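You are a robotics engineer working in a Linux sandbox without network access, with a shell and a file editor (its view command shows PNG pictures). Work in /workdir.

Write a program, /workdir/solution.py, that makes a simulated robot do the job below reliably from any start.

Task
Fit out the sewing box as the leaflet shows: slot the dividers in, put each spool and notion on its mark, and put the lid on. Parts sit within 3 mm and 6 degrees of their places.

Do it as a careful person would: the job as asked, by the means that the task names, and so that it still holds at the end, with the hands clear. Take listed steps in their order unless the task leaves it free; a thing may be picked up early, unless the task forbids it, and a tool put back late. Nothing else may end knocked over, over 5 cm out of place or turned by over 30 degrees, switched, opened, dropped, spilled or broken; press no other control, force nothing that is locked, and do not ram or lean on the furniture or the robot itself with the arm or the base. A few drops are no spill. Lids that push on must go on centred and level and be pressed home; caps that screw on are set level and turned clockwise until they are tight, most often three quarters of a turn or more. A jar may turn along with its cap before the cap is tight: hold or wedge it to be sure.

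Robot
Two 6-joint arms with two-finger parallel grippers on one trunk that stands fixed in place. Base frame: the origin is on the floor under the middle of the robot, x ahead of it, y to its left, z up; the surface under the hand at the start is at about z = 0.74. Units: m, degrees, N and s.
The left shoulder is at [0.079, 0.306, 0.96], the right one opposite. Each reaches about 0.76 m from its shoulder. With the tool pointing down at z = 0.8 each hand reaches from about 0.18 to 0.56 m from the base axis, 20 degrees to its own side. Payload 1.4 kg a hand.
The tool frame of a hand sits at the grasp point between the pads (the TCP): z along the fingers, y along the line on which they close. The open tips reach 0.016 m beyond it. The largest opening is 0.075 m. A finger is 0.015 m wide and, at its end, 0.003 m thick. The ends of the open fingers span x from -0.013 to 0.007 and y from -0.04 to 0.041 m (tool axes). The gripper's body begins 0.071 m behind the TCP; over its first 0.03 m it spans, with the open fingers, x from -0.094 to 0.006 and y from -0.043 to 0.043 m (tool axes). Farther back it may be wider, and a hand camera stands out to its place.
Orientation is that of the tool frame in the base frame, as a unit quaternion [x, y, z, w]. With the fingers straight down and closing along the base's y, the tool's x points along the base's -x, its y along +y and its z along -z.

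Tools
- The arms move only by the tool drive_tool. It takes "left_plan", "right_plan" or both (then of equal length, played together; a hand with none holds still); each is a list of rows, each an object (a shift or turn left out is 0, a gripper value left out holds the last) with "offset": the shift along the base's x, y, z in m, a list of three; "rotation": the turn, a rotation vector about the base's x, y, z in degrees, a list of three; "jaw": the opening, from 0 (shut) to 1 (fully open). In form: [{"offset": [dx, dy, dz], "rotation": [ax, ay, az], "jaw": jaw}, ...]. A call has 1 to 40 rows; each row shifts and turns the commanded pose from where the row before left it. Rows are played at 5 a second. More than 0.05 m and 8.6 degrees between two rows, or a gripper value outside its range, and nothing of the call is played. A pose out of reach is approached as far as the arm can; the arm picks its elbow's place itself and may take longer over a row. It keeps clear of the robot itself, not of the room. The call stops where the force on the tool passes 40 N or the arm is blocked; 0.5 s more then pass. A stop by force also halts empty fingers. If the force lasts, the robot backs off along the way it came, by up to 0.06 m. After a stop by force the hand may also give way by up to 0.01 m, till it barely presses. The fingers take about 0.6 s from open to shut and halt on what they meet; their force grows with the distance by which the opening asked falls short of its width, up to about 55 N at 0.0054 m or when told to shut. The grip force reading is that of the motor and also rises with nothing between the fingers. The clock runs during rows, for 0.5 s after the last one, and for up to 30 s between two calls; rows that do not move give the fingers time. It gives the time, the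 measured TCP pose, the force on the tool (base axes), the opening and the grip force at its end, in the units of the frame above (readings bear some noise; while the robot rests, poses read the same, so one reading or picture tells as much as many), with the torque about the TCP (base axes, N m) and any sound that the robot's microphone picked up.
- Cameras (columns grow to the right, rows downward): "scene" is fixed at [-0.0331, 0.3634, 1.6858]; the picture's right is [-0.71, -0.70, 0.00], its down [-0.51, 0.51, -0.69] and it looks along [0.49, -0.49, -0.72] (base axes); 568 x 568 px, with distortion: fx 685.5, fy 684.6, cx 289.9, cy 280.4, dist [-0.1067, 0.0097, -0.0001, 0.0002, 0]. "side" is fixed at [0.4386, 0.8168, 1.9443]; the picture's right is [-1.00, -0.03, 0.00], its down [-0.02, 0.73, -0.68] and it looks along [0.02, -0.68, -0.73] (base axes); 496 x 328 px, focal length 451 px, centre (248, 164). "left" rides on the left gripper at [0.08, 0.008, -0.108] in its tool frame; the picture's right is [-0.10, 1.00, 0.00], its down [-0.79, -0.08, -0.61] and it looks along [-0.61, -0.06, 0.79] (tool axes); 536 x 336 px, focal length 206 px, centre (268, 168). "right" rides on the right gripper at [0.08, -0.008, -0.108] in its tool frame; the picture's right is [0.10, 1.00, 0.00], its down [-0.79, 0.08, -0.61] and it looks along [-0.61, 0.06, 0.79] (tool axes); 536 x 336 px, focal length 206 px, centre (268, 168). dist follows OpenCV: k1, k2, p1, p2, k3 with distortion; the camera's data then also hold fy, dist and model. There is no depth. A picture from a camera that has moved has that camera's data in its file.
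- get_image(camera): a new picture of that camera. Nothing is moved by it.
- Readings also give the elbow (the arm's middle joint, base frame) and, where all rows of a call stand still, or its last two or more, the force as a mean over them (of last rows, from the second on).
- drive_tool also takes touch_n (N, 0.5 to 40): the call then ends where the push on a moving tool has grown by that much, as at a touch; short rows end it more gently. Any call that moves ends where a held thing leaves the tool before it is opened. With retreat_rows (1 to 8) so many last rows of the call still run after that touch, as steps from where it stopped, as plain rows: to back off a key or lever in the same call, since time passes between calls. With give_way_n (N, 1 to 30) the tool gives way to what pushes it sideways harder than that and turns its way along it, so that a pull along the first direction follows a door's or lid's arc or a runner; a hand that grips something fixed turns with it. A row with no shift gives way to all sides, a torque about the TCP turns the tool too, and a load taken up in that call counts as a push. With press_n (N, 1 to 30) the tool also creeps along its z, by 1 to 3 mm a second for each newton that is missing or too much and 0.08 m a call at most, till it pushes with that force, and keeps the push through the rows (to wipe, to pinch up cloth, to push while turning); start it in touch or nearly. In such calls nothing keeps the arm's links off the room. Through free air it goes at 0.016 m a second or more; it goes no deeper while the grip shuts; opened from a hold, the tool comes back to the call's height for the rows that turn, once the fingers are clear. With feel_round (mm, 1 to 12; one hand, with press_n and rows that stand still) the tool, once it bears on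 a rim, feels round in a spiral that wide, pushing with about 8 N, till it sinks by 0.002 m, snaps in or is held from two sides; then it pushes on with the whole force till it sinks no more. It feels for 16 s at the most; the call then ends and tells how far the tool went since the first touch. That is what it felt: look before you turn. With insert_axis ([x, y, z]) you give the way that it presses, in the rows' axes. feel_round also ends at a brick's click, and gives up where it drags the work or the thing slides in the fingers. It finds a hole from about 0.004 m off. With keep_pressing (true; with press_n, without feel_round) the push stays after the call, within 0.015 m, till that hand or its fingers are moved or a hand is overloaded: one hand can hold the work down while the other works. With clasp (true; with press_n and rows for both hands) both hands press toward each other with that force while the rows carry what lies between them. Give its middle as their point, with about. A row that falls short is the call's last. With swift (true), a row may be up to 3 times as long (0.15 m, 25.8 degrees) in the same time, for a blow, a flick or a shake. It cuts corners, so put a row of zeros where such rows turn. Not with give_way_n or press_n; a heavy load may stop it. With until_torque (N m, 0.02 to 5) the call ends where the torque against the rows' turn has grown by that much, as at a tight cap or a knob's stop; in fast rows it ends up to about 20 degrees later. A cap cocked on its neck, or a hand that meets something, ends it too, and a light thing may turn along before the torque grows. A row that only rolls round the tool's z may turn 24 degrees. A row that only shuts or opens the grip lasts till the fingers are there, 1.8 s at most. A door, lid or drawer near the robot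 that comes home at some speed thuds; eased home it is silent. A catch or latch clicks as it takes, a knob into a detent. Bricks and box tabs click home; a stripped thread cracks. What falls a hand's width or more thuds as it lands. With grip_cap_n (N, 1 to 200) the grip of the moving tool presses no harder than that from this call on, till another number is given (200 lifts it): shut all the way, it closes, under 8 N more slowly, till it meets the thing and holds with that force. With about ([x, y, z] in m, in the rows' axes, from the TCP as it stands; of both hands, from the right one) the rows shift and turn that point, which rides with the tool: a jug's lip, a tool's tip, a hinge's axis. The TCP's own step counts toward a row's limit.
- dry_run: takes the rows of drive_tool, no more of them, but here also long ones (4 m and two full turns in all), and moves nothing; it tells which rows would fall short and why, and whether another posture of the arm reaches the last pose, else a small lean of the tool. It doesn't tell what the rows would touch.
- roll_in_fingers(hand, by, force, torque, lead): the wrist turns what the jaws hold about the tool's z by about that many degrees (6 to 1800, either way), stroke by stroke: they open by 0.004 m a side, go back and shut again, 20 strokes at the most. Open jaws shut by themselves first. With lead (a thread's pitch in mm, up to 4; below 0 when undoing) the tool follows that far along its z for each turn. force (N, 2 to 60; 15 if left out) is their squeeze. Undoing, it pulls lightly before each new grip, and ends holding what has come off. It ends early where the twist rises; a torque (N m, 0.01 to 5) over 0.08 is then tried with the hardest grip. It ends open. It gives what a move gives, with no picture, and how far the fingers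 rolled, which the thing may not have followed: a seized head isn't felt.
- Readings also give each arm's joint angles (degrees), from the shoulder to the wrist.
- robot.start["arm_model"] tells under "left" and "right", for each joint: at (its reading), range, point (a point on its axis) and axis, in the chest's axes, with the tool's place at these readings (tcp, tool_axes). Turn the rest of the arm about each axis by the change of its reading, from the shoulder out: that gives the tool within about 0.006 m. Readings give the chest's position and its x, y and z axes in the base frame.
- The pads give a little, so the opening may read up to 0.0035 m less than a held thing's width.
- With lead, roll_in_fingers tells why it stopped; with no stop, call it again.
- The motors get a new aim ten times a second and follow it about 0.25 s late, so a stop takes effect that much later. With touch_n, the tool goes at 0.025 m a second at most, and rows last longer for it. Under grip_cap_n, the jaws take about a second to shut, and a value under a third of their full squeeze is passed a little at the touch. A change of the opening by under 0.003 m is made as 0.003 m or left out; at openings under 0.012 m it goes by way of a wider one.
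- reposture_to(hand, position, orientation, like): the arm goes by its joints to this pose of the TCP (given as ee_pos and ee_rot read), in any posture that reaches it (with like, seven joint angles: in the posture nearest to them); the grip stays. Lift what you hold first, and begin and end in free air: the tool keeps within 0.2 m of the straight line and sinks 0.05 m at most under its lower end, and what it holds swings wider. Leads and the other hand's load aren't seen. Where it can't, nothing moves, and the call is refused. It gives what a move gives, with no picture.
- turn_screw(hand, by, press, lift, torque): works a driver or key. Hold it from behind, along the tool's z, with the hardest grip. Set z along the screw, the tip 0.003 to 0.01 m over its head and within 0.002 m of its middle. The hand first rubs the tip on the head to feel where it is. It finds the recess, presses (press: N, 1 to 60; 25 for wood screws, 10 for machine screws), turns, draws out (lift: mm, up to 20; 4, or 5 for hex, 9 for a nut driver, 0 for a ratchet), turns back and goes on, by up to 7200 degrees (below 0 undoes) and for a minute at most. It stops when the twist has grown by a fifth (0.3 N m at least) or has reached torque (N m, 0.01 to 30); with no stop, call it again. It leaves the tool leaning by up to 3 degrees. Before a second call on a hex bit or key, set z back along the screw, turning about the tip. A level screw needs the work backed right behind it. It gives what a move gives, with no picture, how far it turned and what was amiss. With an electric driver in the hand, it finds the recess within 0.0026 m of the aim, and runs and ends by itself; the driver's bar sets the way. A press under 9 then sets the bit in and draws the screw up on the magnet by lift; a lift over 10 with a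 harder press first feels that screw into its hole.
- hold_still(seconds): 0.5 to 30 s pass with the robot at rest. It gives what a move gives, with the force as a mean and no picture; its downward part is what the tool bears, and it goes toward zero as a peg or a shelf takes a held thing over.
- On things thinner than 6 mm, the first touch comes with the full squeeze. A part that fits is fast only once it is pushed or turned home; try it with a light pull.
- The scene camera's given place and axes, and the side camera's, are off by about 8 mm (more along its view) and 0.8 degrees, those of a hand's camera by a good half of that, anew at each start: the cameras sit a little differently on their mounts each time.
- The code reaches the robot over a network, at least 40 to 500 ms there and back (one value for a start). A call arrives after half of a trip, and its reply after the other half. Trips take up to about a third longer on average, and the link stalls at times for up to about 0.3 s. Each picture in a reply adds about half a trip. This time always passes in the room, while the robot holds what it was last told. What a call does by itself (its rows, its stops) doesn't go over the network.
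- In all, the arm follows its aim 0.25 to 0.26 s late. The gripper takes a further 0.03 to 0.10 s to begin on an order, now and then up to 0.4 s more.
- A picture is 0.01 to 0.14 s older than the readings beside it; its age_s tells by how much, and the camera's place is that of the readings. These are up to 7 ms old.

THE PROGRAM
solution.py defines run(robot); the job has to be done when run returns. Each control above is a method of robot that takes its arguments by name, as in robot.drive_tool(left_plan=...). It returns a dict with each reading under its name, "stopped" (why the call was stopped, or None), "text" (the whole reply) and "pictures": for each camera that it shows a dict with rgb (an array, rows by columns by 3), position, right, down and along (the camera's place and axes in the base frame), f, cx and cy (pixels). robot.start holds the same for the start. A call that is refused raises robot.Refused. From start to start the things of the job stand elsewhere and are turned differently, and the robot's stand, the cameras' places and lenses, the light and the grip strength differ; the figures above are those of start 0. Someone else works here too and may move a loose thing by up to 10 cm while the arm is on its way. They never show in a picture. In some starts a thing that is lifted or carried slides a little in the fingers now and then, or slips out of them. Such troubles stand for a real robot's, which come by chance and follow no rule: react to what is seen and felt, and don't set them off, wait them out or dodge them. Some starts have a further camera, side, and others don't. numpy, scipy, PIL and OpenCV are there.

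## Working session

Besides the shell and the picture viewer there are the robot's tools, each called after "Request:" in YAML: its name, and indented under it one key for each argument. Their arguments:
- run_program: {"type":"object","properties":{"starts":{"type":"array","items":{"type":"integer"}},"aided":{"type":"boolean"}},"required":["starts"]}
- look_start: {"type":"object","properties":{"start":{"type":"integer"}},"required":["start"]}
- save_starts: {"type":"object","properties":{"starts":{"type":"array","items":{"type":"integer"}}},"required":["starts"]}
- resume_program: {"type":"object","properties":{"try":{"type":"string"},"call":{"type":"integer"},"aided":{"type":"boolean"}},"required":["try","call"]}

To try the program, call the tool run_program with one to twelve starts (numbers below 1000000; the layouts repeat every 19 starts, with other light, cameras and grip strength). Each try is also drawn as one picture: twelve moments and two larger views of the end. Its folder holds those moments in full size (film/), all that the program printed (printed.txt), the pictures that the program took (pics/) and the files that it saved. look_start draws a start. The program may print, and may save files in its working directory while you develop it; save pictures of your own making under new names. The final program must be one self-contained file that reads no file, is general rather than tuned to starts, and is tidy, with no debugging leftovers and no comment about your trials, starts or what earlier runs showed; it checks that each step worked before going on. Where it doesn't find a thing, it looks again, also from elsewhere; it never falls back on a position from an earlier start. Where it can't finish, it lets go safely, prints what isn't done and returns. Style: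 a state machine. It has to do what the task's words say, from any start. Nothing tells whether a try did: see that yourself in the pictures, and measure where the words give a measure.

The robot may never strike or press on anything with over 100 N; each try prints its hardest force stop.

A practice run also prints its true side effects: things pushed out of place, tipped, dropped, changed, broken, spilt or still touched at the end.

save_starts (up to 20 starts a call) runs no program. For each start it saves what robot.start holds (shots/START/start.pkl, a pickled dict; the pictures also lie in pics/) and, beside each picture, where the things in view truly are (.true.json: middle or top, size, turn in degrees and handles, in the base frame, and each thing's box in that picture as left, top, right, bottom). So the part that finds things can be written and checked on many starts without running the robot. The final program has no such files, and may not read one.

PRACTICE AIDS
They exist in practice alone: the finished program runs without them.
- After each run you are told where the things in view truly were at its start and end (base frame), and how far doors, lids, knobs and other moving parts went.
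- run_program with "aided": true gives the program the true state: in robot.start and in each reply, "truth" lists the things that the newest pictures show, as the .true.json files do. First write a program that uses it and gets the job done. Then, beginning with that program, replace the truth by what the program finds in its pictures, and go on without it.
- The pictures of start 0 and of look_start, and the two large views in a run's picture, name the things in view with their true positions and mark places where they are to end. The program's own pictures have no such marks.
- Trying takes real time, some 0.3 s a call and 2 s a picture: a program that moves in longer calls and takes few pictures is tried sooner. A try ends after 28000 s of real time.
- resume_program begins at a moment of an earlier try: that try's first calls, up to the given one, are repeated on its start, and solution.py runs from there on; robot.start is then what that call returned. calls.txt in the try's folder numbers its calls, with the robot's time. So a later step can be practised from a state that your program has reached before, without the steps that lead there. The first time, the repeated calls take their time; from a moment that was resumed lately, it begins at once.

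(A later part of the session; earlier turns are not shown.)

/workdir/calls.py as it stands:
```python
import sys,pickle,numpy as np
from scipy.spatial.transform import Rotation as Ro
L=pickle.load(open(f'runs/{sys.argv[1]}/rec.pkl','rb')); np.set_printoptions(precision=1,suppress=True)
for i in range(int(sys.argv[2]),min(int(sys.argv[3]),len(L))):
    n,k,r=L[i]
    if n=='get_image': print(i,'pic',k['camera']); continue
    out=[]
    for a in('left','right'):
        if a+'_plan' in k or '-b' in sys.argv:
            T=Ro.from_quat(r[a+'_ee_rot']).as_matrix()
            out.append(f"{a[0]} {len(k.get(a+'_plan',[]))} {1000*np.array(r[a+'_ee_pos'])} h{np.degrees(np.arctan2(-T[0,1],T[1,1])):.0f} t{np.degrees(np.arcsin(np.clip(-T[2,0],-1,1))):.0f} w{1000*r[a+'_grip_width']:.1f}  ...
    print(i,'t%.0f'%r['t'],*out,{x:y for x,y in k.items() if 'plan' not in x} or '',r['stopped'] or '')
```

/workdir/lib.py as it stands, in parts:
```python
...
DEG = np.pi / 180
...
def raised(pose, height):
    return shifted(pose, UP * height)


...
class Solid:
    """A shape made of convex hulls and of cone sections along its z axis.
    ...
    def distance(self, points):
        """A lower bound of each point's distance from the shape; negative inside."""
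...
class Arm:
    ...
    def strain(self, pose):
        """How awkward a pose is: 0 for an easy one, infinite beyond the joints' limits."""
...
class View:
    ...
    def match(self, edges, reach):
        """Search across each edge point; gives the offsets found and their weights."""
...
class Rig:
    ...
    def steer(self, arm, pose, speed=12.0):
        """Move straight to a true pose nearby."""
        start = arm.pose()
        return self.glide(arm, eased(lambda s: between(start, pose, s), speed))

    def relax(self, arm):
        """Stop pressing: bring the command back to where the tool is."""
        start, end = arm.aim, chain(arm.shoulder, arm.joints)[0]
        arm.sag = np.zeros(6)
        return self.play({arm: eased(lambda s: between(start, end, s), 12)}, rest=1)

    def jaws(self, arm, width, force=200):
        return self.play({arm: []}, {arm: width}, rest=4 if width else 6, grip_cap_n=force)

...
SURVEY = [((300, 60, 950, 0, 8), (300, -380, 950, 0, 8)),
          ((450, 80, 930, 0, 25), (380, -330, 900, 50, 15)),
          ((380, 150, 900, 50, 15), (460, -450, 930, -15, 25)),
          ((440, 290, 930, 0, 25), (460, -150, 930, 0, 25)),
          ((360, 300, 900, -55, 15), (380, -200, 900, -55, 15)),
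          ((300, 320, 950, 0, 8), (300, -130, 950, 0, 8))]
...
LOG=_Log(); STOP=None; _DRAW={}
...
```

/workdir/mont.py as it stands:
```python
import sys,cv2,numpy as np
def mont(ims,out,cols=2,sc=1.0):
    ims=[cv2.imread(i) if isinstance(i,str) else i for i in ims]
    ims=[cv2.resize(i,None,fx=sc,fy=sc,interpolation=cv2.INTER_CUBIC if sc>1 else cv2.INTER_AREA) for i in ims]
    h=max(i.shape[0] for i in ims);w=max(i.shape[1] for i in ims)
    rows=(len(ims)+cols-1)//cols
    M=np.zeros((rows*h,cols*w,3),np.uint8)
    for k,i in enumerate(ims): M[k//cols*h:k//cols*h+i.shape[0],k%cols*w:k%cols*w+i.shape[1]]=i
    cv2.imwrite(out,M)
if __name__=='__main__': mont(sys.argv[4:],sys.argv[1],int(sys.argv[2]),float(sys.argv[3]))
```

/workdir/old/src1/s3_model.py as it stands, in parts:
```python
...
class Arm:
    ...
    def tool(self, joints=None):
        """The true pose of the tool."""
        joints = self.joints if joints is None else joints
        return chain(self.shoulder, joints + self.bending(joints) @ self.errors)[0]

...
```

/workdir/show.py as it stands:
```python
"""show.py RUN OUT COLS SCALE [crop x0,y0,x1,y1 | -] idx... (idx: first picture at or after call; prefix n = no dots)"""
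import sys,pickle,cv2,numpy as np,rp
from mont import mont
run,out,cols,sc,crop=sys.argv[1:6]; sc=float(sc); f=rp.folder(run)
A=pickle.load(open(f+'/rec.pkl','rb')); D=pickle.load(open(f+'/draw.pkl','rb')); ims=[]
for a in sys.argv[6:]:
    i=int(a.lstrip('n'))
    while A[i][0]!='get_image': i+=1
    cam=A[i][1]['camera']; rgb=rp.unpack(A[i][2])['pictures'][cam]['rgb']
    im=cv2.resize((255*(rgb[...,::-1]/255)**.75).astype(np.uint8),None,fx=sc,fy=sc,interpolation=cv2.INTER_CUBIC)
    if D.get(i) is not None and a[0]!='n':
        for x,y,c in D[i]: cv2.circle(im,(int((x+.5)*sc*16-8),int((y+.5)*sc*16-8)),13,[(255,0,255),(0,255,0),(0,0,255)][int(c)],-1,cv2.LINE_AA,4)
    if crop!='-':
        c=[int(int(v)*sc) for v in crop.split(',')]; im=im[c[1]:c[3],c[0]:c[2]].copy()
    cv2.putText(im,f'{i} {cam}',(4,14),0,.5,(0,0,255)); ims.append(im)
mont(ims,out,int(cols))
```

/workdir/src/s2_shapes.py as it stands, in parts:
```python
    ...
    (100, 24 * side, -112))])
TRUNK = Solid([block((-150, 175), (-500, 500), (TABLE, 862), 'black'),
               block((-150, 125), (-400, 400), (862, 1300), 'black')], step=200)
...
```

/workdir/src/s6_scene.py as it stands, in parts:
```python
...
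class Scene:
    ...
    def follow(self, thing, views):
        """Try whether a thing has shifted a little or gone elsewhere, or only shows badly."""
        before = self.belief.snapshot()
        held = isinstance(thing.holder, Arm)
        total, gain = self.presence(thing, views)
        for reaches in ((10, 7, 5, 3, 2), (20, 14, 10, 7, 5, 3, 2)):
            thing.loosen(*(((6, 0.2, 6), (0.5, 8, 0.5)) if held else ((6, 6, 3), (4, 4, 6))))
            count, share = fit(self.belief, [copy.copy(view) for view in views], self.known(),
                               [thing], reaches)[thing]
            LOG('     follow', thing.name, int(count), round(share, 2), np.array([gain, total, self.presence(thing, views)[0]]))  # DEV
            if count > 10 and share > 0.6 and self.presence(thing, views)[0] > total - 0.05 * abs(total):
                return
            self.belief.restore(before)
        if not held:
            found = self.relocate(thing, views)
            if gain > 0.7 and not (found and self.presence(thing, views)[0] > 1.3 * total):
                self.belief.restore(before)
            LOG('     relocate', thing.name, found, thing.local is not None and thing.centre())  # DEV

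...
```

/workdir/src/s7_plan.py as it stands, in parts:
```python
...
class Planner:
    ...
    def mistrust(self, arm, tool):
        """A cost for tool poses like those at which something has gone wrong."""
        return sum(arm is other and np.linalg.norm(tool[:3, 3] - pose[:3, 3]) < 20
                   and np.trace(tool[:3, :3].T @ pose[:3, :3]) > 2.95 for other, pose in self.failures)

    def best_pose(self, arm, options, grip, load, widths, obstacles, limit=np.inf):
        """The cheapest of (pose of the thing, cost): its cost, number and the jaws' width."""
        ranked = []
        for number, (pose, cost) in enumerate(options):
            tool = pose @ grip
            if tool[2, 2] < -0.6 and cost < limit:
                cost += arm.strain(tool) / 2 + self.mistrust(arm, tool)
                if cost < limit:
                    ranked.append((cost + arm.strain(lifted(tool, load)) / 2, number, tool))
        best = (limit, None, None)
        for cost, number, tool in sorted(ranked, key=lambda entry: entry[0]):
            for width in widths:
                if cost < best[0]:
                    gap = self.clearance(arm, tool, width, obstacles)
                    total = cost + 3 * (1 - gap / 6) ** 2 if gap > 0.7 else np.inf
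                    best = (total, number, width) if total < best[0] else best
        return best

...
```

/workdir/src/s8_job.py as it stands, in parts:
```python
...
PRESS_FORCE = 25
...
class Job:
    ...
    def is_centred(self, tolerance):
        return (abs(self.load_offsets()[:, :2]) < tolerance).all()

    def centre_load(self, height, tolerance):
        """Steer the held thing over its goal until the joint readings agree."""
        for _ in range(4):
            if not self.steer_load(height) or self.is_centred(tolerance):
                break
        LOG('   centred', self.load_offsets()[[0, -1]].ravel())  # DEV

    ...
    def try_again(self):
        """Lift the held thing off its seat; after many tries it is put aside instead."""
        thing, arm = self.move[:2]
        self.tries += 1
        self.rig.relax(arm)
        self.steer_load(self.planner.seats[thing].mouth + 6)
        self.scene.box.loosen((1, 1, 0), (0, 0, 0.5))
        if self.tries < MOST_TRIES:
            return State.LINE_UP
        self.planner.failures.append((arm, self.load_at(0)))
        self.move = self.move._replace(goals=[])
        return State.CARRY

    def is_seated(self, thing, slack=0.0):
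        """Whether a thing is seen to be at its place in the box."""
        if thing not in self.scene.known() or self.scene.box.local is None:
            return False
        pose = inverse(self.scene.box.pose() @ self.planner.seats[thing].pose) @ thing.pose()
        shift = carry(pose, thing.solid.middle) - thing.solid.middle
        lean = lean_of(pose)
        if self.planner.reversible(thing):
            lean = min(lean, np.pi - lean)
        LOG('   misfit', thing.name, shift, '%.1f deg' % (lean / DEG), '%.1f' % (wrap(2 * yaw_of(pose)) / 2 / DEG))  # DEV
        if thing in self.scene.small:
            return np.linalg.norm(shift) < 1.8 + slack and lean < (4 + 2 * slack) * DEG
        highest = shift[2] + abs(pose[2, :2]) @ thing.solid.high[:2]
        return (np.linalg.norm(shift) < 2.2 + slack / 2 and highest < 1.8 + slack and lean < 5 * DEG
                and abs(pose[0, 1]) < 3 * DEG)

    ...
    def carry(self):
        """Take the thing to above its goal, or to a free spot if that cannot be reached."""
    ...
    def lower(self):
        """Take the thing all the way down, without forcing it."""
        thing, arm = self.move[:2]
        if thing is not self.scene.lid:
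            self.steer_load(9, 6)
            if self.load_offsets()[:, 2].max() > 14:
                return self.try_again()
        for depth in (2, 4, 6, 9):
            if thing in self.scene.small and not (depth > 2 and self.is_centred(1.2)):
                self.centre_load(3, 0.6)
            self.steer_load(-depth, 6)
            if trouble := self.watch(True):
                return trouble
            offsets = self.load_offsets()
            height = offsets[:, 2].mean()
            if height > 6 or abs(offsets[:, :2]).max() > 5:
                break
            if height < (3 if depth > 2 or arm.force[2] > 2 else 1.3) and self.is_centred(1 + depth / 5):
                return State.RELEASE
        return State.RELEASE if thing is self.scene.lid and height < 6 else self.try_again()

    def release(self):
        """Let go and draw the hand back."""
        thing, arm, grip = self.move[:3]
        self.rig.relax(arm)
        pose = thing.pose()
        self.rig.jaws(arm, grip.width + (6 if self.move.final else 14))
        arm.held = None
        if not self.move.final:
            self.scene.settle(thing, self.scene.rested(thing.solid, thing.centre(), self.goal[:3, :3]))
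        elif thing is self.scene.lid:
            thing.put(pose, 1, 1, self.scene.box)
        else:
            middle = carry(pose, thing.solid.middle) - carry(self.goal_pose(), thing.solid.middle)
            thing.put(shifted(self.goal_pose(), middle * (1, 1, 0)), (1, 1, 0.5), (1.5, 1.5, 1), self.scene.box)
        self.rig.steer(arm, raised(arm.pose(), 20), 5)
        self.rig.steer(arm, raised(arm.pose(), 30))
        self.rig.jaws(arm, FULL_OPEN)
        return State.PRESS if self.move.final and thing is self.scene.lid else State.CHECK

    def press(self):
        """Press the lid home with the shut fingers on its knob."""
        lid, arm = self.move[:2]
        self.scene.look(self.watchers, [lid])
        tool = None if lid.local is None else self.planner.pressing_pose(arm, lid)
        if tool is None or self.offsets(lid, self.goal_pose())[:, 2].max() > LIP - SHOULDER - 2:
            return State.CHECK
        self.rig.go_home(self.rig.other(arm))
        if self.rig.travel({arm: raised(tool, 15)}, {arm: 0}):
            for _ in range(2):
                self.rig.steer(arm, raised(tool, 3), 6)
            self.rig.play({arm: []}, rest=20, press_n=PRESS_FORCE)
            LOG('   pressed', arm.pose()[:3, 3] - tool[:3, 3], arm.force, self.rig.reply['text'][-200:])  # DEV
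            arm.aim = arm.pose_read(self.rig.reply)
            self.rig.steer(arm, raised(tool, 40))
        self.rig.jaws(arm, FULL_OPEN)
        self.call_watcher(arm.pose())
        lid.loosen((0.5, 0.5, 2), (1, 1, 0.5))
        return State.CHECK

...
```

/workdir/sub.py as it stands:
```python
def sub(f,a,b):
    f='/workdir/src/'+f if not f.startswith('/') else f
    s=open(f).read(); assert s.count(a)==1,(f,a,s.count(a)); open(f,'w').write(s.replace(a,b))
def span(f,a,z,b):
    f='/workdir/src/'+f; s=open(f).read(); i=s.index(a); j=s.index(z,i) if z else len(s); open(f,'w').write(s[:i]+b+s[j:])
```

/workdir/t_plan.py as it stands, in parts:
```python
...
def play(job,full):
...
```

View /workdir/v/a.png

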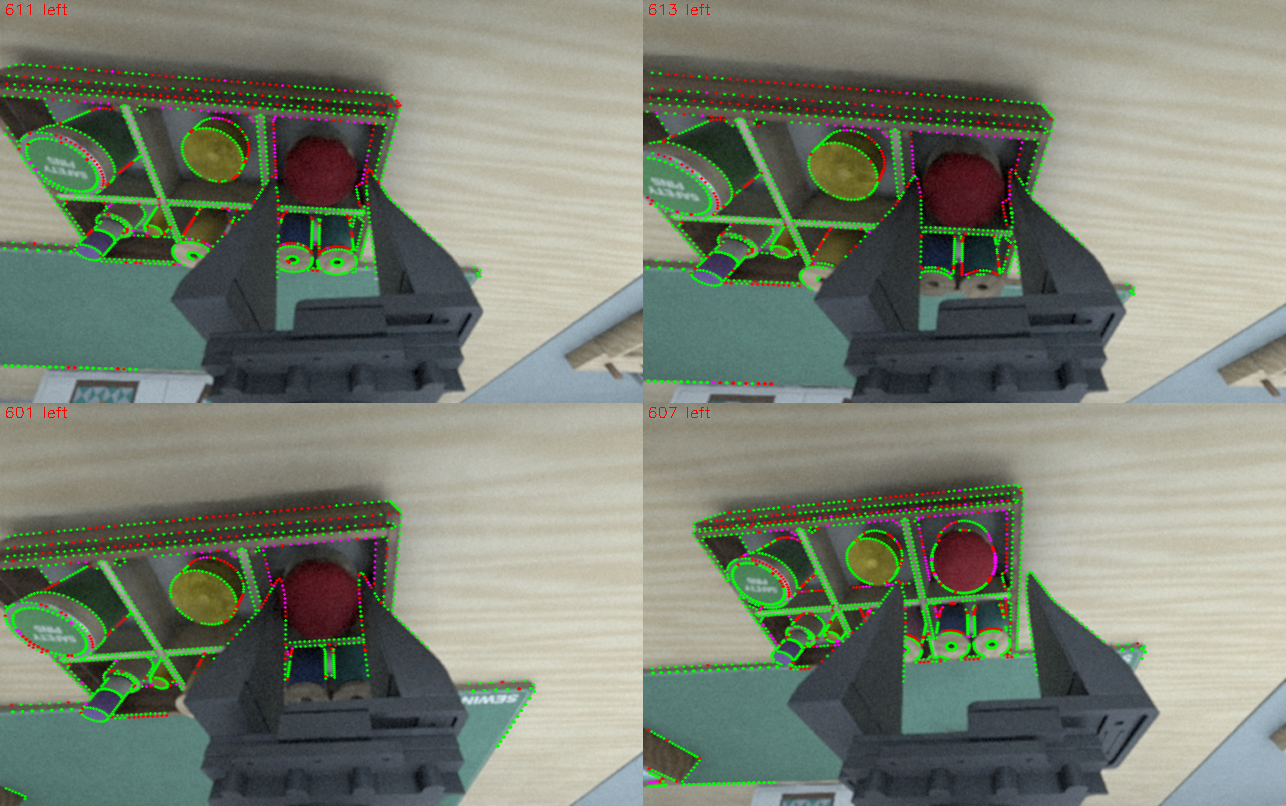

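```bash
cd /workdir; export OMP_NUM_THREADS=1 OPENBLAS_NUM_THREADS=1; python - <<'EOF'
from sub import *
span('s8_job.py','''            self.rig.play({arm: []}, rest=20, press_n''','''            self.rig.steer(arm, raised(tool, 40))''','''            push = [raised(arm.aim, -depth) for depth in range(2, 72, 2)]
            self.rig.play({arm: push}, rest=0, touch_n=PRESS_FORCE)
            LOG('   pressed', arm.pose()[:3, 3] - tool[:3, 3], arm.force)  # DEV
            self.rig.relax(arm)
''')
sub('s8_job.py','''(np.linalg.norm(shift) < 2.2 + slack / 2 and highest < 1.8 + slack and lean < 5 * DEG''','''(np.linalg.norm(shift) < 2.2 + slack / 2 and highest < 2.8 + slack and lean < 5 * DEG''')
sub('s8_job.py','''        self.rig.relax(arm)
        pose = thing.pose()
        self.rig.jaws(arm, grip.width + (6''','''        pose = thing.pose()
        self.rig.jaws(arm, grip.width + (6''')
sub('s8_job.py','''            if thing in self.scene.small and not (depth > 2 and self.is_centred(1.2)):
                self.centre_load(3, 0.6)''','''            tolerance = (0.7 if thing in self.scene.small else 1.1) + depth / 6
            if thing in self.scene.small and not (depth > 2 and self.is_centred(1.0)):
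                self.centre_load(3, 0.6)''')
sub('s8_job.py','self.is_centred(1 + depth / 5)','self.is_centred(tolerance)')
sub('s6_scene.py','if gain > 0.7 and not','if gain > 0.3 and not')
sub('s7_plan.py','''                cost += arm.strain(tool) / 2 + self.mistrust(arm, tool)
''','''                cost += arm.strain(tool) / 2 + self.mistrust(arm, tool)
                cost += max(0, 3 - TRUNK.distance(carry(tool, HAND_BACK)).min() / 8)
''')
sub('s2_shapes.py','''TRUNK = Solid(''','''HAND_BACK = np.array([(-94, -48, -71), (-94, 48, -71)])
TRUNK = Solid(''')
EOF
./build.sh; python t_plan.py 0 9 12 13 14 15 18 | cut -c1-330; sed -n '/^\[589 /,/^\[644 /p' runs/016_start17/log.txt | grep misfit
```

```text
0 18 6s box r inf,inf,1.5 | first sho l inf,3.0 | second sh l inf,2.8 | blue spoo l 1.8
9 20 7s pin tin r 3.9,0.3 | measuring l 3.9,0.2 | pink spoo l 3.9,0.4 | thimble l 3.9,0.7 | box r 3.9,3.9,0.7 | blue spoo r inf,0.7
12 20 7s pin tin l 3.8,0.3 | measuring r 3.8,0.4 | thimble l 3.8,0.6 | yellow sp r 3.8,0.6 | box r 3.8,3.8,0.3 | pink spoo l 1.6
13 19 6s box r inf,inf,1.4 | first sho l inf,3.2 | second sh l inf,3.0 | yellow sp l 1.5 | teal spoo l 1.7
14 21 9s pincushio l 2.5,0.1 | pink spoo l 2.5,0.4 | thimble r 2.5,0.3 | pin tin r 2.5,0.3 | box r 2.5,2.5,0.5 | box r 2.2,2.2 | first sho l inf,1.7 | second sh l inf,1.6
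15 19 7s yellow sp l inf,0.4 | box r inf,inf,1.0 | box r 2.6,2.6 | first sho l inf,3.0 | second sh l inf,2.8 | blue spoo l 1.4
18 19 8s teal spoo r inf,0.2 | box r inf,inf,1.2 | first sho l inf,2.7 | second sh l inf,2.5 | yellow sp l 2.9
   misfit lid [-0.6 -8.5  0.1] 0.5 deg 0.2
```

Request:
run_program:
  starts: [9,12,13,14,15,18]

```text
start 9: the program ran to its end; ended at 2206 s after 1007 calls; force stops 0; side effects: none; picture: runs/017_start9/film.png
truly, at the start (base frame, m): sewing box middle [0.588, -0.028, 0.766], turned -90.0 degrees; long divider middle [0.588, 0.16, 0.766], turned 0.0 degrees; short divider middle [0.588, 0.202, 0.766], turned 0.0 degrees; short divider middle [0.588, 0.244, 0.766], turned 0.0 degrees; teal wooden spool middle [0.362, 0.144, 0.762], turned 100.0 degrees; blue wooden spool middle [0.393, 0.036, 0.77], turned -57.0 degrees; pink wooden spool middle [0.471, 0.072, 0.77], turned -28.0 degrees; yellow wooden spool middle [0.476, 0.321, 0.77], turned 168.0 degrees; brass thimble middle [0.475, 0.011, 0.76], turned 158.0 degrees; needle case middle [0.482, -0.192, 0.771], turned -113.0 degrees; red pincushion middle [0.37, 0.297, 0.765], turned 54.0 degrees; rolled measuring tape middle [0.273, 0.082, 0.749], turned 141.0 degrees; safety pin tin middle [0.363, -0.061, 0.761], turned 118.0 degrees; sewing box lid middle [0.581, -0.389, 0.776], turned 20.0 degrees; divider holder middle [0.588, 0.202, 0.754], turned -90.0 degrees; green project board middle [0.548, -0.028, 0.744], turned -90.0 degrees
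truly, at the end (base frame, m): sewing box middle [0.287, -0.017, 0.758], turned -91.0 degrees; long divider middle [0.286, -0.017, 0.76], turned -91.0 degrees; short divider middle [0.287, 0.019, 0.76], turned -1.0 degrees; short divider middle [0.286, -0.053, 0.76], turned -1.0 degrees; teal wooden spool middle [0.322, 0.07, 0.768], turned 41.0 degrees; blue wooden spool middle [0.321, 0.038, 0.768], turned -20.0 degrees; yellow wooden spool middle [0.321, -0.035, 0.768], turned 75.0 degrees; brass thimble middle [0.319, -0.074, 0.758], turned 87.0 degrees; red pincushion middle [0.254, 0.053, 0.767], turned 56.0 degrees; rolled measuring tape middle [0.254, -0.018, 0.755], turned 104.0 degrees; safety pin tin middle [0.252, -0.088, 0.767], turned 109.0 degrees; sewing box lid middle [0.286, -0.017, 0.794], turned 89.0 degrees; divider holder middle [0.588, 0.202, 0.754], turned -90.0 degrees
Not done: lid

start 12: the program ran to its end; ended at 2733 s after 1237 calls; force stops 0; side effects: none; picture: runs/017_start12/film.png
truly, at the start (base frame, m): sewing box middle [0.583, -0.142, 0.766], turned 81.0 degrees; long divider middle [0.588, 0.16, 0.766], turned 0.0 degrees; short divider middle [0.588, 0.202, 0.766], turned 0.0 degrees; short divider middle [0.588, 0.244, 0.766], turned 0.0 degrees; teal wooden spool middle [0.4, -0.114, 0.77], turned -1.0 degrees; blue wooden spool middle [0.488, 0.035, 0.77], turned 0.0 degrees; pink wooden spool middle [0.361, 0.217, 0.754], turned 88.0 degrees; yellow wooden spool middle [0.445, -0.061, 0.77], turned 25.0 degrees; brass thimble middle [0.332, -0.002, 0.752], turned 120.0 degrees; needle case middle [0.35, -0.181, 0.763], turned -112.0 degrees; red pincushion middle [0.457, 0.353,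 0.769], turned 31.0 degrees; rolled measuring tape middle [0.282, -0.104, 0.749], turned 121.0 degrees; safety pin tin middle [0.333, 0.115, 0.761], turned 169.0 degrees; sewing box lid middle [0.543, -0.399, 0.776], turned 7.0 degrees; green project board middle [0.548, -0.028, 0.744], turned -90.0 degrees; divider holder middle [0.588, 0.202, 0.754], turned -90.0 degrees
truly, at the end (base frame, m): sewing box middle [0.298, -0.017, 0.758], turned 91.0 degrees; long divider middle [0.298, -0.017, 0.76], turned -89.0 degrees; short divider middle [0.298, -0.053, 0.76], turned 1.0 degrees; short divider middle [0.298, 0.019, 0.76], turned 1.0 degrees; blue wooden spool middle [0.265, -0.072, 0.768], turned -57.0 degrees; pink wooden spool middle [0.264, -0.033, 0.768], turned -78.0 degrees; yellow wooden spool middle [0.264, -0.001, 0.768], turned 78.0 degrees; brass thimble middle [0.263, 0.039, 0.758], turned 150.0 degrees; red pincushion middle [0.335, -0.087, 0.767], turned -45.0 degrees; rolled measuring tape middle [0.332, -0.015, 0.755], turned 69.0 degrees; safety pin tin middle [0.33, 0.056, 0.767], turned 162.0 degrees; sewing box lid middle [0.298, -0.017, 0.794], turned 91.0 degrees; divider holder middle [0.589, 0.205, 0.754], turned -88.0 degrees
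Not done: lid

start 13: the program ran to its end; ended at 1272 s after 637 calls; force stops 0; side effects: none; picture: runs/017_start13/film.png
truly, at the start (base frame, m): sewing box middle [0.64, -0.299, 0.766], turned 91.0 degrees; long divider middle [0.638, -0.04, 0.766], turned 0.0 degrees; short divider middle [0.638, 0.002, 0.766], turned 0.0 degrees; short divider middle [0.638, 0.044, 0.766], turned 0.0 degrees; teal wooden spool middle [0.402, -0.004, 0.754], turned -83.0 degrees; blue wooden spool middle [0.341, -0.177, 0.762], turned 143.0 degrees; pink wooden spool middle [0.467, 0.078, 0.77], turned -132.0 degrees; yellow wooden spool middle [0.542, 0.2, 0.754], turned -8.0 degrees; brass thimble middle [0.397, -0.169, 0.752], turned 68.0 degrees; needle case middle [0.413, -0.329, 0.763], turned 53.0 degrees; red pincushion middle [0.514, -0.107, 0.769], turned 128.0 degrees; rolled measuring tape middle [0.416, -0.244, 0.749], turned 78.0 degrees; safety pin tin middle [0.449, -0.456, 0.769], turned 2.0 degrees; sewing box lid middle [0.592, -0.585, 0.776], turned -105.0 degrees; caddy middle [0.51, 0.556, 0.771], turned -90.0 degrees; green project board middle [0.598, -0.228, 0.744], turned -90.0 degrees
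truly, at the end (base frame, m): sewing box middle [0.284, 0.003, 0.758], turned -90.0 degrees; long divider middle [0.283, 0.003, 0.76], turned 90.0 degrees; short divider middle [0.284, 0.039, 0.76], turned 180.0 degrees; short divider middle [0.284, -0.033, 0.76], turned 0.0 degrees; teal wooden spool middle [0.318, 0.091, 0.768], turned -161.0 degrees; blue wooden spool middle [0.318, 0.059, 0.768], turned -157.0 degrees; pink wooden spool middle [0.317, 0.02, 0.768], turned 173.0 degrees; yellow wooden spool middle [0.317, -0.012, 0.768], turned 161.0 degrees; brass thimble middle [0.317, -0.053, 0.758], turned 128.0 degrees; needle case middle [0.317, -0.084, 0.769], turned 146.0 degrees; red pincushion middle [0.251, 0.079, 0.767], turned 113.0 degrees; rolled measuring tape middle [0.251, 0.004, 0.755], turned 62.0 degrees; safety pin tin middle [0.25, -0.068, 0.767], turned 116.0 degrees; sewing box lid middle [0.592, -0.585, 0.776], turned -105.0 degrees; green project board middle [0.598, -0.228, 0.744], turned -90.0 degrees
Not done: pincushion, lid

start 14: the program ran to its end; ended at 1805 s after 763 calls; force stops 0; side effects: none; picture: runs/017_start14/film.png
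truly, at the start (base frame, m): sewing box middle [0.591, -0.108, 0.766], turned -90.0 degrees; long divider middle [0.59, 0.08, 0.766], turned 0.0 degrees; short divider middle [0.59, 0.122, 0.766], turned 0.0 degrees; short divider middle [0.59, 0.164, 0.766], turned 0.0 degrees; teal wooden spool middle [0.35, -0.178, 0.762], turned 131.0 degrees; blue wooden spool middle [0.468, 0.174, 0.77], turned 151.0 degrees; pink wooden spool middle [0.263, 0.086, 0.762], turned -100.0 degrees; yellow wooden spool middle [0.404, 0.006, 0.77], turned 163.0 degrees; brass thimble middle [0.348, -0.095, 0.752], turned 113.0 degrees; needle case middle [0.488, -0.004, 0.771], turned -173.0 degrees; red pincushion middle [0.381, 0.123, 0.766], turned 102.0 degrees; rolled measuring tape middle [0.291, -0.171, 0.749], turned 87.0 degrees; safety pin tin middle [0.438, -0.225, 0.769], turned -24.0 degrees; sewing box lid middle [0.504, -0.455, 0.776], turned -171.0 degrees; green project board middle [0.551, -0.108, 0.744], turned -90.0 degrees; caddy middle [0.46, 0.656, 0.771], turned -90.0 degrees
truly, at the end (base frame, m): sewing box middle [0.298, 0.001, 0.758], turned -90.0 degrees; long divider middle [0.298, 0.001, 0.76], turned -90.0 degrees; short divider middle [0.298, 0.036, 0.76], turned 0.0 degrees; short divider middle [0.298, -0.035, 0.76], turned 0.0 degrees; teal wooden spool middle [0.332, 0.089, 0.768], turned -168.0 degrees; blue wooden spool middle [0.332, 0.057, 0.768], turned 87.0 degrees; pink wooden spool middle [0.333, 0.017, 0.768], turned -124.0 degrees; yellow wooden spool middle [0.332, -0.015, 0.768], turned -161.0 degrees; needle case middle [0.332, -0.086, 0.769], turned 104.0 degrees; red pincushion middle [0.264, 0.071, 0.767], turned 138.0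 degrees; rolled measuring tape middle [0.265, 0.002, 0.755], turned 151.0 degrees; safety pin tin middle [0.264, -0.071, 0.767], turned 2.0 degrees; sewing box lid middle [0.299, 0.0, 0.794], turned -90.0 degrees; caddy middle [0.46, 0.656, 0.771], turned -90.0 degrees; green project board middle [0.551, -0.108, 0.744], turned -90.0 degrees; divider holder middle [0.59, 0.123, 0.754], turned -90.0 degrees
The sewing box is fitted out and closed.

start 15: the program ran to its end; ended at 1311 s after 676 calls; force stops 0; side effects: none; picture: runs/017_start15/film.png
truly, at the start (base frame, m): sewing box middle [0.638, -0.128, 0.766], turned -90.0 degrees; long divider middle [0.638, 0.06, 0.766], turned 0.0 degrees; short divider middle [0.638, 0.102, 0.766], turned 0.0 degrees; short divider middle [0.638, 0.144, 0.766], turned 0.0 degrees; teal wooden spool middle [0.415, -0.28, 0.762], turned 53.0 degrees; blue wooden spool middle [0.5, 0.31, 0.754], turned -172.0 degrees; pink wooden spool middle [0.459, 0.072, 0.77], turned -113.0 degrees; yellow wooden spool middle [0.32, 0.022, 0.762], turned 169.0 degrees; brass thimble middle [0.52, 0.025, 0.76], turned 78.0 degrees; needle case middle [0.391, 0.06, 0.763], turned -131.0 degrees; red pincushion middle [0.49, 0.22, 0.769], turned 36.0 degrees; rolled measuring tape middle [0.433, -0.094, 0.755], turned -115.0 degrees; safety pin tin middle [0.422, -0.025, 0.765], turned -135.0 degrees; sewing box lid middle [0.626, -0.484, 0.776], turned -25.0 degrees; divider holder middle [0.638, 0.102, 0.754], turned -90.0 degrees; green project board middle [0.598, -0.128, 0.744], turned -90.0 degrees
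truly, at the end (base frame, m): sewing box middle [0.285, 0.012, 0.758], turned 87.0 degrees; long divider middle [0.286, 0.012, 0.76], turned -93.0 degrees; short divider middle [0.429, 0.198, 0.742], turned -90.0 degrees; short divider middle [0.417, 0.197, 0.746], turned -90.0 degrees; teal wooden spool middle [0.246, -0.074, 0.768], turned 143.0 degrees; blue wooden spool middle [0.248, -0.04, 0.768], turned -119.0 degrees; pink wooden spool middle [0.251, -0.001, 0.768], turned -164.0 degrees; yellow wooden spool middle [0.253, 0.031, 0.768], turned 145.0 degrees; brass thimble middle [0.255, 0.071, 0.758], turned 11.0 degrees; needle case middle [0.257, 0.102, 0.769], turned -168.0 degrees; red pincushion middle [0.315, -0.06, 0.767], turned -92.0 degrees; rolled measuring tape middle [0.321, 0.011, 0.755], turned -152.0 degrees; safety pin tin middle [0.322, 0.081, 0.767], turned -132.0 degrees; sewing box lid middle [0.626, -0.484, 0.776], turned -25.0 degrees; caddy middle [0.51, 0.656, 0.771], turned -90.0 degrees
The box slipped out of the fingers.
Not done: first short divider, second short divider, lid

start 18: the program ran to its end; ended at 1127 s after 562 calls; force stops 0; side effects: none; picture: runs/017_start18/film.png
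truly, at the start (base frame, m): sewing box middle [0.638, -0.078, 0.766], turned -90.0 degrees; long divider middle [0.638, 0.11, 0.766], turned 0.0 degrees; short divider middle [0.638, 0.152, 0.766], turned 0.0 degrees; short divider middle [0.638, 0.194, 0.766], turned 0.0 degrees; teal wooden spool middle [0.36, -0.08, 0.762], turned -20.0 degrees; blue wooden spool middle [0.489, 0.276, 0.77], turned 71.0 degrees; pink wooden spool middle [0.504, 0.351, 0.762], turned 96.0 degrees; yellow wooden spool middle [0.414, 0.075, 0.754], turned -89.0 degrees; brass thimble middle [0.537, 0.053, 0.76], turned -156.0 degrees; needle case middle [0.455, 0.124, 0.771], turned 132.0 degrees; red pincushion middle [0.382, 0.183, 0.761], turned -171.0 degrees; rolled measuring tape middle [0.457, -0.082, 0.757], turned -38.0 degrees; safety pin tin middle [0.37, -0.278, 0.761], turned -121.0 degrees; sewing box lid middle [0.617, -0.356, 0.776], turned -80.0 degrees; green project board middle [0.598, -0.078, 0.744], turned -90.0 degrees; divider holder middle [0.638, 0.152, 0.754], turned -90.0 degrees
truly, at the end (base frame, m): sewing box middle [0.299, 0.002, 0.758], turned -90.0 degrees; long divider middle [0.299, 0.002, 0.76], turned -90.0 degrees; short divider middle [0.3, 0.037, 0.76], turned 0.0 degrees; short divider middle [0.299, -0.034, 0.76], turned 0.0 degrees; teal wooden spool middle [0.333, 0.089, 0.768], turned 34.0 degrees; blue wooden spool middle [0.332, 0.057, 0.768], turned -27.0 degrees; pink wooden spool middle [0.332, 0.018, 0.768], turned -2.0 degrees; yellow wooden spool middle [0.333, -0.014, 0.768], turned -94.0 degrees; brass thimble middle [0.333, -0.054, 0.758], turned 145.0 degrees; needle case middle [0.333, -0.084, 0.769], turned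 83.0 degrees; red pincushion middle [0.267, 0.073, 0.767], turned -161.0 degrees; rolled measuring tape middle [0.267, 0.003, 0.755], turned -68.0 degrees; safety pin tin middle [0.266, -0.07, 0.767], turned -76.0 degrees; sewing box lid middle [0.3, 0.002, 0.794], turned -90.0 degrees
The sewing box is fitted out and closed.
```

```bash
cd /workdir; cat > brief.py <<'EOF'
import sys,re
# one line per move; clean moves are only counted
for run in sys.argv[1:]:
    print('==',run); cur=''; clean=0
    short=dict(APPROACH='A',GRASP='G',CARRY='C',SET_DOWN='S',LINE_UP='u',INSERT='I',EASE_IN='E',LOWER='L',RELEASE='R',CHECK='k',PRESS='P',DROPPED='DROP',SEARCH='SEARCH',REVIEW='REVIEW',FINISH='FINISH',SURVEY='V')
    rows=[]
    for l in open(f'runs/{run}/log.txt'):
        m=re.match(r'\[(\d+) t=(\d+)\] (\w+) ?(.*)',l)
        if m:
            if m[3]=='CHOOSE':
                rows.append(cur); cur=f'{m[1]:>4} '
            elif m[3]=='APPROACH': cur+=m[4]+': A'
            else: cur+=short.get(m[3],'('+m[3]+')')
        elif l.startswith('   !!'):
            if 'stops so far' not in l[:25] and 'touch' not in l: cur+=' !!'+l[5:90].strip()+' '
        elif l.startswith('     follow'): cur+='f'
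        elif l.startswith('     relocate'): cur+='<'+l[14:].strip()+'>'
        elif l.startswith('   misfit'): cur+=' '+re.sub(r' +',' ',l[l.index('['):l.index('deg')].strip()) if 'REVIEW' not in cur else ''
        elif l.startswith('   pressed'): cur+=re.sub(r' +',' ',l[10:60].strip())
        elif 'Error' in l: cur+=l.strip()
    rows.append(cur); name=lambda r:r[5:].split(':')[0]; out=[]
    for k,r in enumerate(rows):
        m=re.fullmatch(r' *\d+ [a-z ]+: AGf?C(SRk|uIE?Lf?Rk( \[[^\]]*\] [\d.]+)?)',r)
        if m and (m[1]=='SRk' or k+1==len(rows) or name(rows[k+1])!=name(r)): out.append(name(r).replace('short ','')[:5].strip()+('~' if m[1]=='SRk' else '')+'E'*('IE' in r))
        else: out.append('\n'+r.strip()+'\n')
    print(re.sub(r'\n\s*\n','\n',' '.join(out)).strip())
EOF
python brief.py 017_start9 017_start12 017_start13 017_start14 017_start15 017_start18 | cut -c1-200
```

```text
== 017_start9
V
 pin t~ measu~ pink~ thimb~ box~ box~ long first~ first secon~ secon yello pink blue teal needl thimb pin t measu 
516 pincushion: AGCuILffRkff<pincushion False [256.   54.4 766.9]> [ 1.1 -0.7 0. ] 0.0
558 REVIEW
563 lid: AGCuIfLfRP !!stopped in row 27 (right hand): the force on the tool changed by as much as was aske [-1.3 -3.1 1.8] [-1.2 -1.3 0.1]k [-1.4 -1.7 1.6] 0.9
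615 lid: Aff<lid True [287.8 -17.  795. ]>ff<lid True [287.8 -17.1 795. ]>GCuILRP !!stopped in row 30 (left hand): the force on the tool changed by as much as was asked [-2.9 7.4 4.6] [-0.4 1.8 2.3]k 
669 lid: AGCuILRP !!stopped in row 27 (right hand): the force on the tool changed by as much as was aske [-3.1 -3. 2. ] [-0.5 -1.2 1.2]k [-2.2 1.1 2.4] 1.2
722 lid: AfGCuILRP !!stopped in row 31 (left hand): the force on the tool changed by as much as was asked [ 2. -5.3 6.4] [-0.5 -0.4 -0.2]k [ 2.3 2.7 -1.5] 0.4
785 lid: AGCuILRP !!stopped in row 26 (right hand): the force on the tool changed by as much as was aske [-1.1 -2.3 1.8] [-0.3 -1.4 0.9]k [-2.5 0.8 2.5] 1.2
852 lid: AfGCuILRP !!stopped in row 27 (right hand): the force on the tool changed by as much as was aske [-1.4 -1.7 2. ] [-1.6 -1.3 0.3]k [-1.9 0.7 2.3] 1.0
908 lid: AGCuILRP !!stopped in row 28 (right hand): the force on the tool changed by as much as was aske [1. 0.3 4.6] [0.6 0.1 0.5]k [-2.3 0.8 2.3] 1.1
970 lid: Aff<lid True [295.5 -33.4 775.7]>
974 lid: Aff<box False [285.7 -17.7 758. ]>ff<box False [285.7 -17.7 758. ]>ff<lid True [294.6 -31.5 775.5]>ff<box False [285.7 -17.7 758. ]>ff<lid True [294.6 -31.6 775.5]>G
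986 SEARCH
1005
1005 FINISH
== 017_start12
V
 pin t~ measu~ thimb~ 
83 box: Aff<box True [620.8 -82.9 766.4]>
 box~ box~ long 
168 first short divider: AffGCSRk
 first secon~ secon 
272 yellow spool: AfGCuILRk [ 0.1 -0.9 0. ] 0.1
 pink~ 
320 pink spool: AGCS !!['the left forearm leant on something, up to 9 N']  !!['the left forearm leant on something, up to 7 N'] R !!['the left forearm leant on something, up to 5 N'] k
 pink blue teal needl 
452 thimble: AfGCuILRk [-0.2 -0. 0. ] 0.0
 pin t measu 
540 pincushion: AGCuILuILRk [ 0.8 -2.6 1.1] 1.2
595 pincushion: AGCuILRkff<pincushion True [322.5 -72.2 767. ]> [-0.9 0.4 0. ] 0.0
624 REVIEWff<thimble False [254.5  56.4 756.9]>f
629 pincushion: AGCuILRk [-0.1 -2.2 1.3] 0.7
 pincu 
691 REVIEWff<thimble True [254.6  56.5 756.9]>f
695 pincushion: AGCuILRk [-1.2 -2.2 0.3] 1.5
 pincu 
758 REVIEWff<thimble True [254.7  56.5 756.9]>f
 pincu 
789 REVIEWff<thimble True [254.9  56.4 756.9]>
 pincu 
820 REVIEWff<thimble True [255.2  56.3 757.1]>
824 pincushion: AGCuILRkff<pincushion True [323.2 -69.9 767. ]> [ 0.9 -0.2 -0. ] 0.0
857 REVIEWff<thimble True [255.1  56.5 756.9]>
861 lid: AGCuIffLRP !!stopped in row 27 (right hand): the force on the tool changed by as much as was aske [-1.9 -2.2 6.1] [-0.4 -1.7 -0.1]k [2. 0.2 1. ] 1.3
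913 lid: Aff<lid False [289.1   1.1 794.5]>GCuILRP !!stopped in row 30 (left hand): the force on the tool changed by as much as was asked [-3.3 5.3 4. ] [-0.8 0.4 4.3]k [-2.9 -0.9 -2.8] 0.1
957 lid: AGCuILRP !!stopped in row 30 (left hand): the force on the tool changed by as much as was asked [ 2.7 -2.4 4.8] [-0.1 -0.5 -0.6]k [-2.4 -1.8 1.9] 1.5
1013 lid: A !!None ['right hand out of reach, approached as far as the arm can: row 1 (row 1: the ff<lid True [297.5 -19.3 780.2]>
1019 lid: AG
1032 SEARCH
1063 lid: Aff<box False [286.2   1.4 757.9]>ffff<box False [286.2   1.4 757.9]>
1069 lid: Aff<box False [286.2   1.4 757.9]>ff<box False [286.2   1.4 757.9]>G
1081 SEARCH
1100 lid: Affff<lid False [296.7  -2.9 782. ]>ff<lid False [296.7  -2.9 782.1]>G
1113 SEARCH
1132 lid: Afff<box False [286.2   1.3 757.9]>fff<box False False>
1140 SEARCH
1171 SEARCH
1203 SEARCH
1235 FINISH
== 017_start13
V
 box~ 
44 long divider: AGCuIuILRk [ 0.1 -0.5 -0.2] 0.5
 first~ 
114 first short divider: AGCuff<blue spool True [ 375.7 -136.4  762.2]>ILRk [-0.7 0.1 0.1] 0.2
 secon~ secon yello~ yello pink blue teal~ teal needl thimb pin t measu 
489 pincushion: AGCuIL !!None ["right hand out of reach, approached as far as the arm can: row 3 (row 3: the uIL !!None ["right hand out of reach, approached as far as the arm can: row 2 (row 2: the  
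636
636 FINISH
== 017_start14
V
 pincu~ pink~ thimb~ box~ 
105 long divider: Aff<needle case True [462.1 -12.6 756.2]>GCuILRk [-0.3 -0.1 -0.1] 0.3
 first secon yello pink 
287 blue spool: AGCuIuILRk [-0.4 0.2 0. ] 0.9
 teal 
366 needle case: AGCSffRk
 needl thimb pin t 
477 measuring tape: AGCuILRk [-2. 0.1 -0.1] 1.3
 measu 
540 pincushion: AGCuILRkf [0.2 0.2 2.2] 4.9
567 pincushion: Aff<pincushion False False>
574 SEARCH
593 pincushion: Aff<pincushion False False>
601 SEARCH
620 pincushion: Aff<pincushion False False>
626 SEARCH
645 pincushion: AGCuILRkff [0.6 0. 2.5] 7.1
 pincu 
714 REVIEW
719 lid: AGCuILRP !!stopped in row 30 (right hand): the force on the tool changed by as much as was aske [-0.8 -1.1 4.9] [-0.5 0.3 0.6]k [-0. -0.6 0.7] 0.8
761 FINISH
== 017_start15
V
 yello~ 
40 box: AGCSfRkff
63 box: AG !!stopped in row 8 (right hand): the held thing left the tool; the commanded pose is n DROP
 box~ 
98 long divider: AGfCuff<measuring tape True [424.5 -93.9 753.3]>ILRk [ 0.4 -0.1 -0.1] 0.3
140 first short divider: AGCSRkff<first short divider True [469.   23.8 750.1]>
162
162 second short divider: AGCSRkff
184 second short divider: AG
195 SEARCH
226 SEARCH
246
246 yellow spool: AGCuff<first short divider True [160.9 -30.2 759. ]>fILRk [ 0.3 -0.1 -0. ] 1.2
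 pink 
312 blue spool: Aff<first short divider True [692.5  49.1 749.3]>GCSff<first short divider True [180.9 257.8 754.1]>Rk
334 blue spool: AGCuILuILuILuILRk [ 1. -0.1 0.2] 0.5
427 teal spool: AfGCuILRk [-0.3 -0.3 -0. ] 0.3
 needl thimb pin t measu 
582 pincushion: AGCuILuILRk [-0.4 -3.4 0.4] 1.6
 pincu 
675 FINISH
== 017_start18
V
 teal~ box~ long first 
140 second short divider: AfGCuILRk [ 0.4 0.1 -0.1] 0.7
 yello~ 
199 yellow spool: AGCuIuILRk [-0.9 0.2 -0.1] 0.9
 pink 
273 blue spool: AGCufIuILRk [-0.1 -0.7 0.1] 0.8
312 teal spool: AGCuIfLRk [ 0. -0.3 0. ] 0.7
 needl thimb pin t measu 
474 pincushion: AGCuILRkff<pincushion True [270.9  72.8 767.3]> [ 0.1 1.4 -0. ] 0.0
504 REVIEW
509 lid: AGCuILRP !!stopped in row 30 (right hand): the force on the tool changed by as much as was aske [-4.3 -4.9 2.1] [-0.6 -1.8 2. ]k [-1.4 0.9 0.3] 0.4
560 FINISH
```

```bash
cd /workdir; sed -n '/^\[140 /,/^\[195 /p' runs/017_start15/log.txt | cut -c1-170; python calls.py 017_start15 152 162; python calls.py 017_start15 174 184
```

```text
[140 t=295] CHOOSE 
   plan first short divider final inf None
   plan first short divider spot 3.06 ('left', 13, array([-18.5,   0. ,  28.9]), 36)
[140 t=295] APPROACH first short divider
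     look [('first short divider', 25, 0.76)]
     look [('first short divider', 26, 0.78)]
     look [('first short divider', 28, 0.86)]
[147 t=314] GRASP first short divider
   grasp miss [-0.3  0.5 -0.3]
   width 3.2 4 54.0
     look [('first short divider', 33, 0.94), ('second short divider', 27, 0.26)]
[152 t=322] CARRY first short divider
[153 t=329] SET_DOWN first short divider
     look [('first short divider', 34, 0.79)]
     look [('first short divider', 36, 0.91)]
[157 t=335] RELEASE first short divider
[161 t=344] CHECK first short divider
     look [('first short divider', 19, 0.36)]
     follow first short divider 26 0.42 [ -1.  -34.4 -44.9]
     follow first short divider 26 0.42 [ -1.  -34.4 -45. ]
     relocate first short divider True [469.   23.8 750.1]
[162 t=344] CHOOSE 
   plan first short divider final inf None
   plan first short divider spot inf None
   plan first short divider final inf None
   plan first short divider spot inf None
   plan first short divider final inf None
   plan first short divider spot inf None
   plan first short divider final inf None
   plan first short divider spot inf None
   plan first short divider final inf None
   plan first short divider spot inf None
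   plan first short divider final inf None
   plan first short divider spot inf None
[162 t=344] CHOOSE 
   plan second short divider final inf None
   plan second short divider spot 2.96 ('left', 13, array([-28.8,   0. ,  29.3]), 28)
[162 t=344] APPROACH second short divider
     look [('second short divider', 32, 0.44)]
     look [('second short divider', 27, 0.5)]
     look [('second short divider', 37, 0.58)]
[168 t=363] GRASP second short divider
   grasp miss [-0.2 -0.2  0.4]
   width 2.9 4 54.1
     look [('second short divider', 43, 0.92)]
[173 t=371] CARRY second short divider
[174 t=378] SET_DOWN second short divider
     look [('second short divider', 42, 0.94)]
     look [('second short divider', 39, 0.91)]
[179 t=385] RELEASE second short divider
[183 t=394] CHECK second short divider
     look [('second short divider', 22, 0.17)]
     follow second short divider 55 0.36 [  -1.1  -49.3 -111.9]
     follow second short divider 26 0.74 [ -1.1 -49.3 -19.1]
[184 t=394] CHOOSE 
   plan second short divider final 0.43 ('left', 20, array([25.2,  0. , 29.9]), 8)
[184 t=394] APPROACH second short divider
     look [('second short divider', 0, 0.0)]
     look [('second short divider', 0, 0.0)]
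     look [('second short divider', 0, 0.0)]
[190 t=403] GRASP second short divider
   grasp miss [-0.3  0.3 -0.4]
   width 0.0 4 36.1
[195 t=412] CHOOSE 
152 pic left
153 t329 l 27 [424.7 210.9 818.3] h-91 t38 w3.2 F[-0.9  0.5  0. ]  
154 pic left
155 t333 l 11 [421.6 213.6 780.3] h-91 t37 w3.2 F[ 0.7 -0.9  0.7]  
156 pic left
157 t335 l 5 [422.4 211.8 770.1] h-91 t37 w3.2 F[0.5 0.2 0.7]  
158 t337 l 4 [422.9 211.9 770.3] h-91 t37 w18.3 F[-0.3  0.3  0.9] {'grip_cap_n': 200} 
159 t340 l 10 [422.1 211.1 789.9] h-91 t37 w18.3 F[ 0.3 -1.  -0.6]  
160 t342 l 7 [420.7 210.3 819.5] h-91 t37 w18.3 F[0.5 0.3 0. ]  
161 t344 l 4 [422.5 210.9 821.6] h-91 t37 w74.8 F[-0.3 -0.3  0.2] {'grip_cap_n': 200} 
174 t378 l 26 [426.4 216.7 815.5] h-91 t29 w2.9 F[ 0.7 -0.6  0.9]  
175 pic left
176 t381 l 10 [420.6 220.2 779.4] h-91 t29 w2.9 F[ 0.2 -0.2  0.3]  
177 pic left
178 t384 l 5 [421.3 220.6 774.2] h-91 t29 w2.9 F[-1.5  0.9  4.7]  
179 t385 l 4 [421.5 220.5 774. ] h-91 t29 w2.9 F[-2.4 -0.1  4.7]  
180 t387 l 4 [421.  219.7 774.6] h-91 t29 w18.0 F[-0.7 -0.5  0.9] {'grip_cap_n': 200} 
181 t390 l 10 [423.  219.4 791.9] h-91 t29 w18.0 F[ 1.3 -0.2 -0.5]  
182 t392 l 7 [422.  220.1 819.8] h-91 t29 w18.0 F[ 0.7 -0.7 -1. ]  
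183 t394 l 4 [423.1 220.2 820.8] h-91 t29 w74.5 F[-0.2 -0.3  0.2] {'grip_cap_n': 200} 
```

```bash
cd /workdir; export OMP_NUM_THREADS=1; python show.py 017_start15 v/a.png 2 1.2 - 156 162 178 184 2>&1 | tail -1
```

```text
(no output)
```

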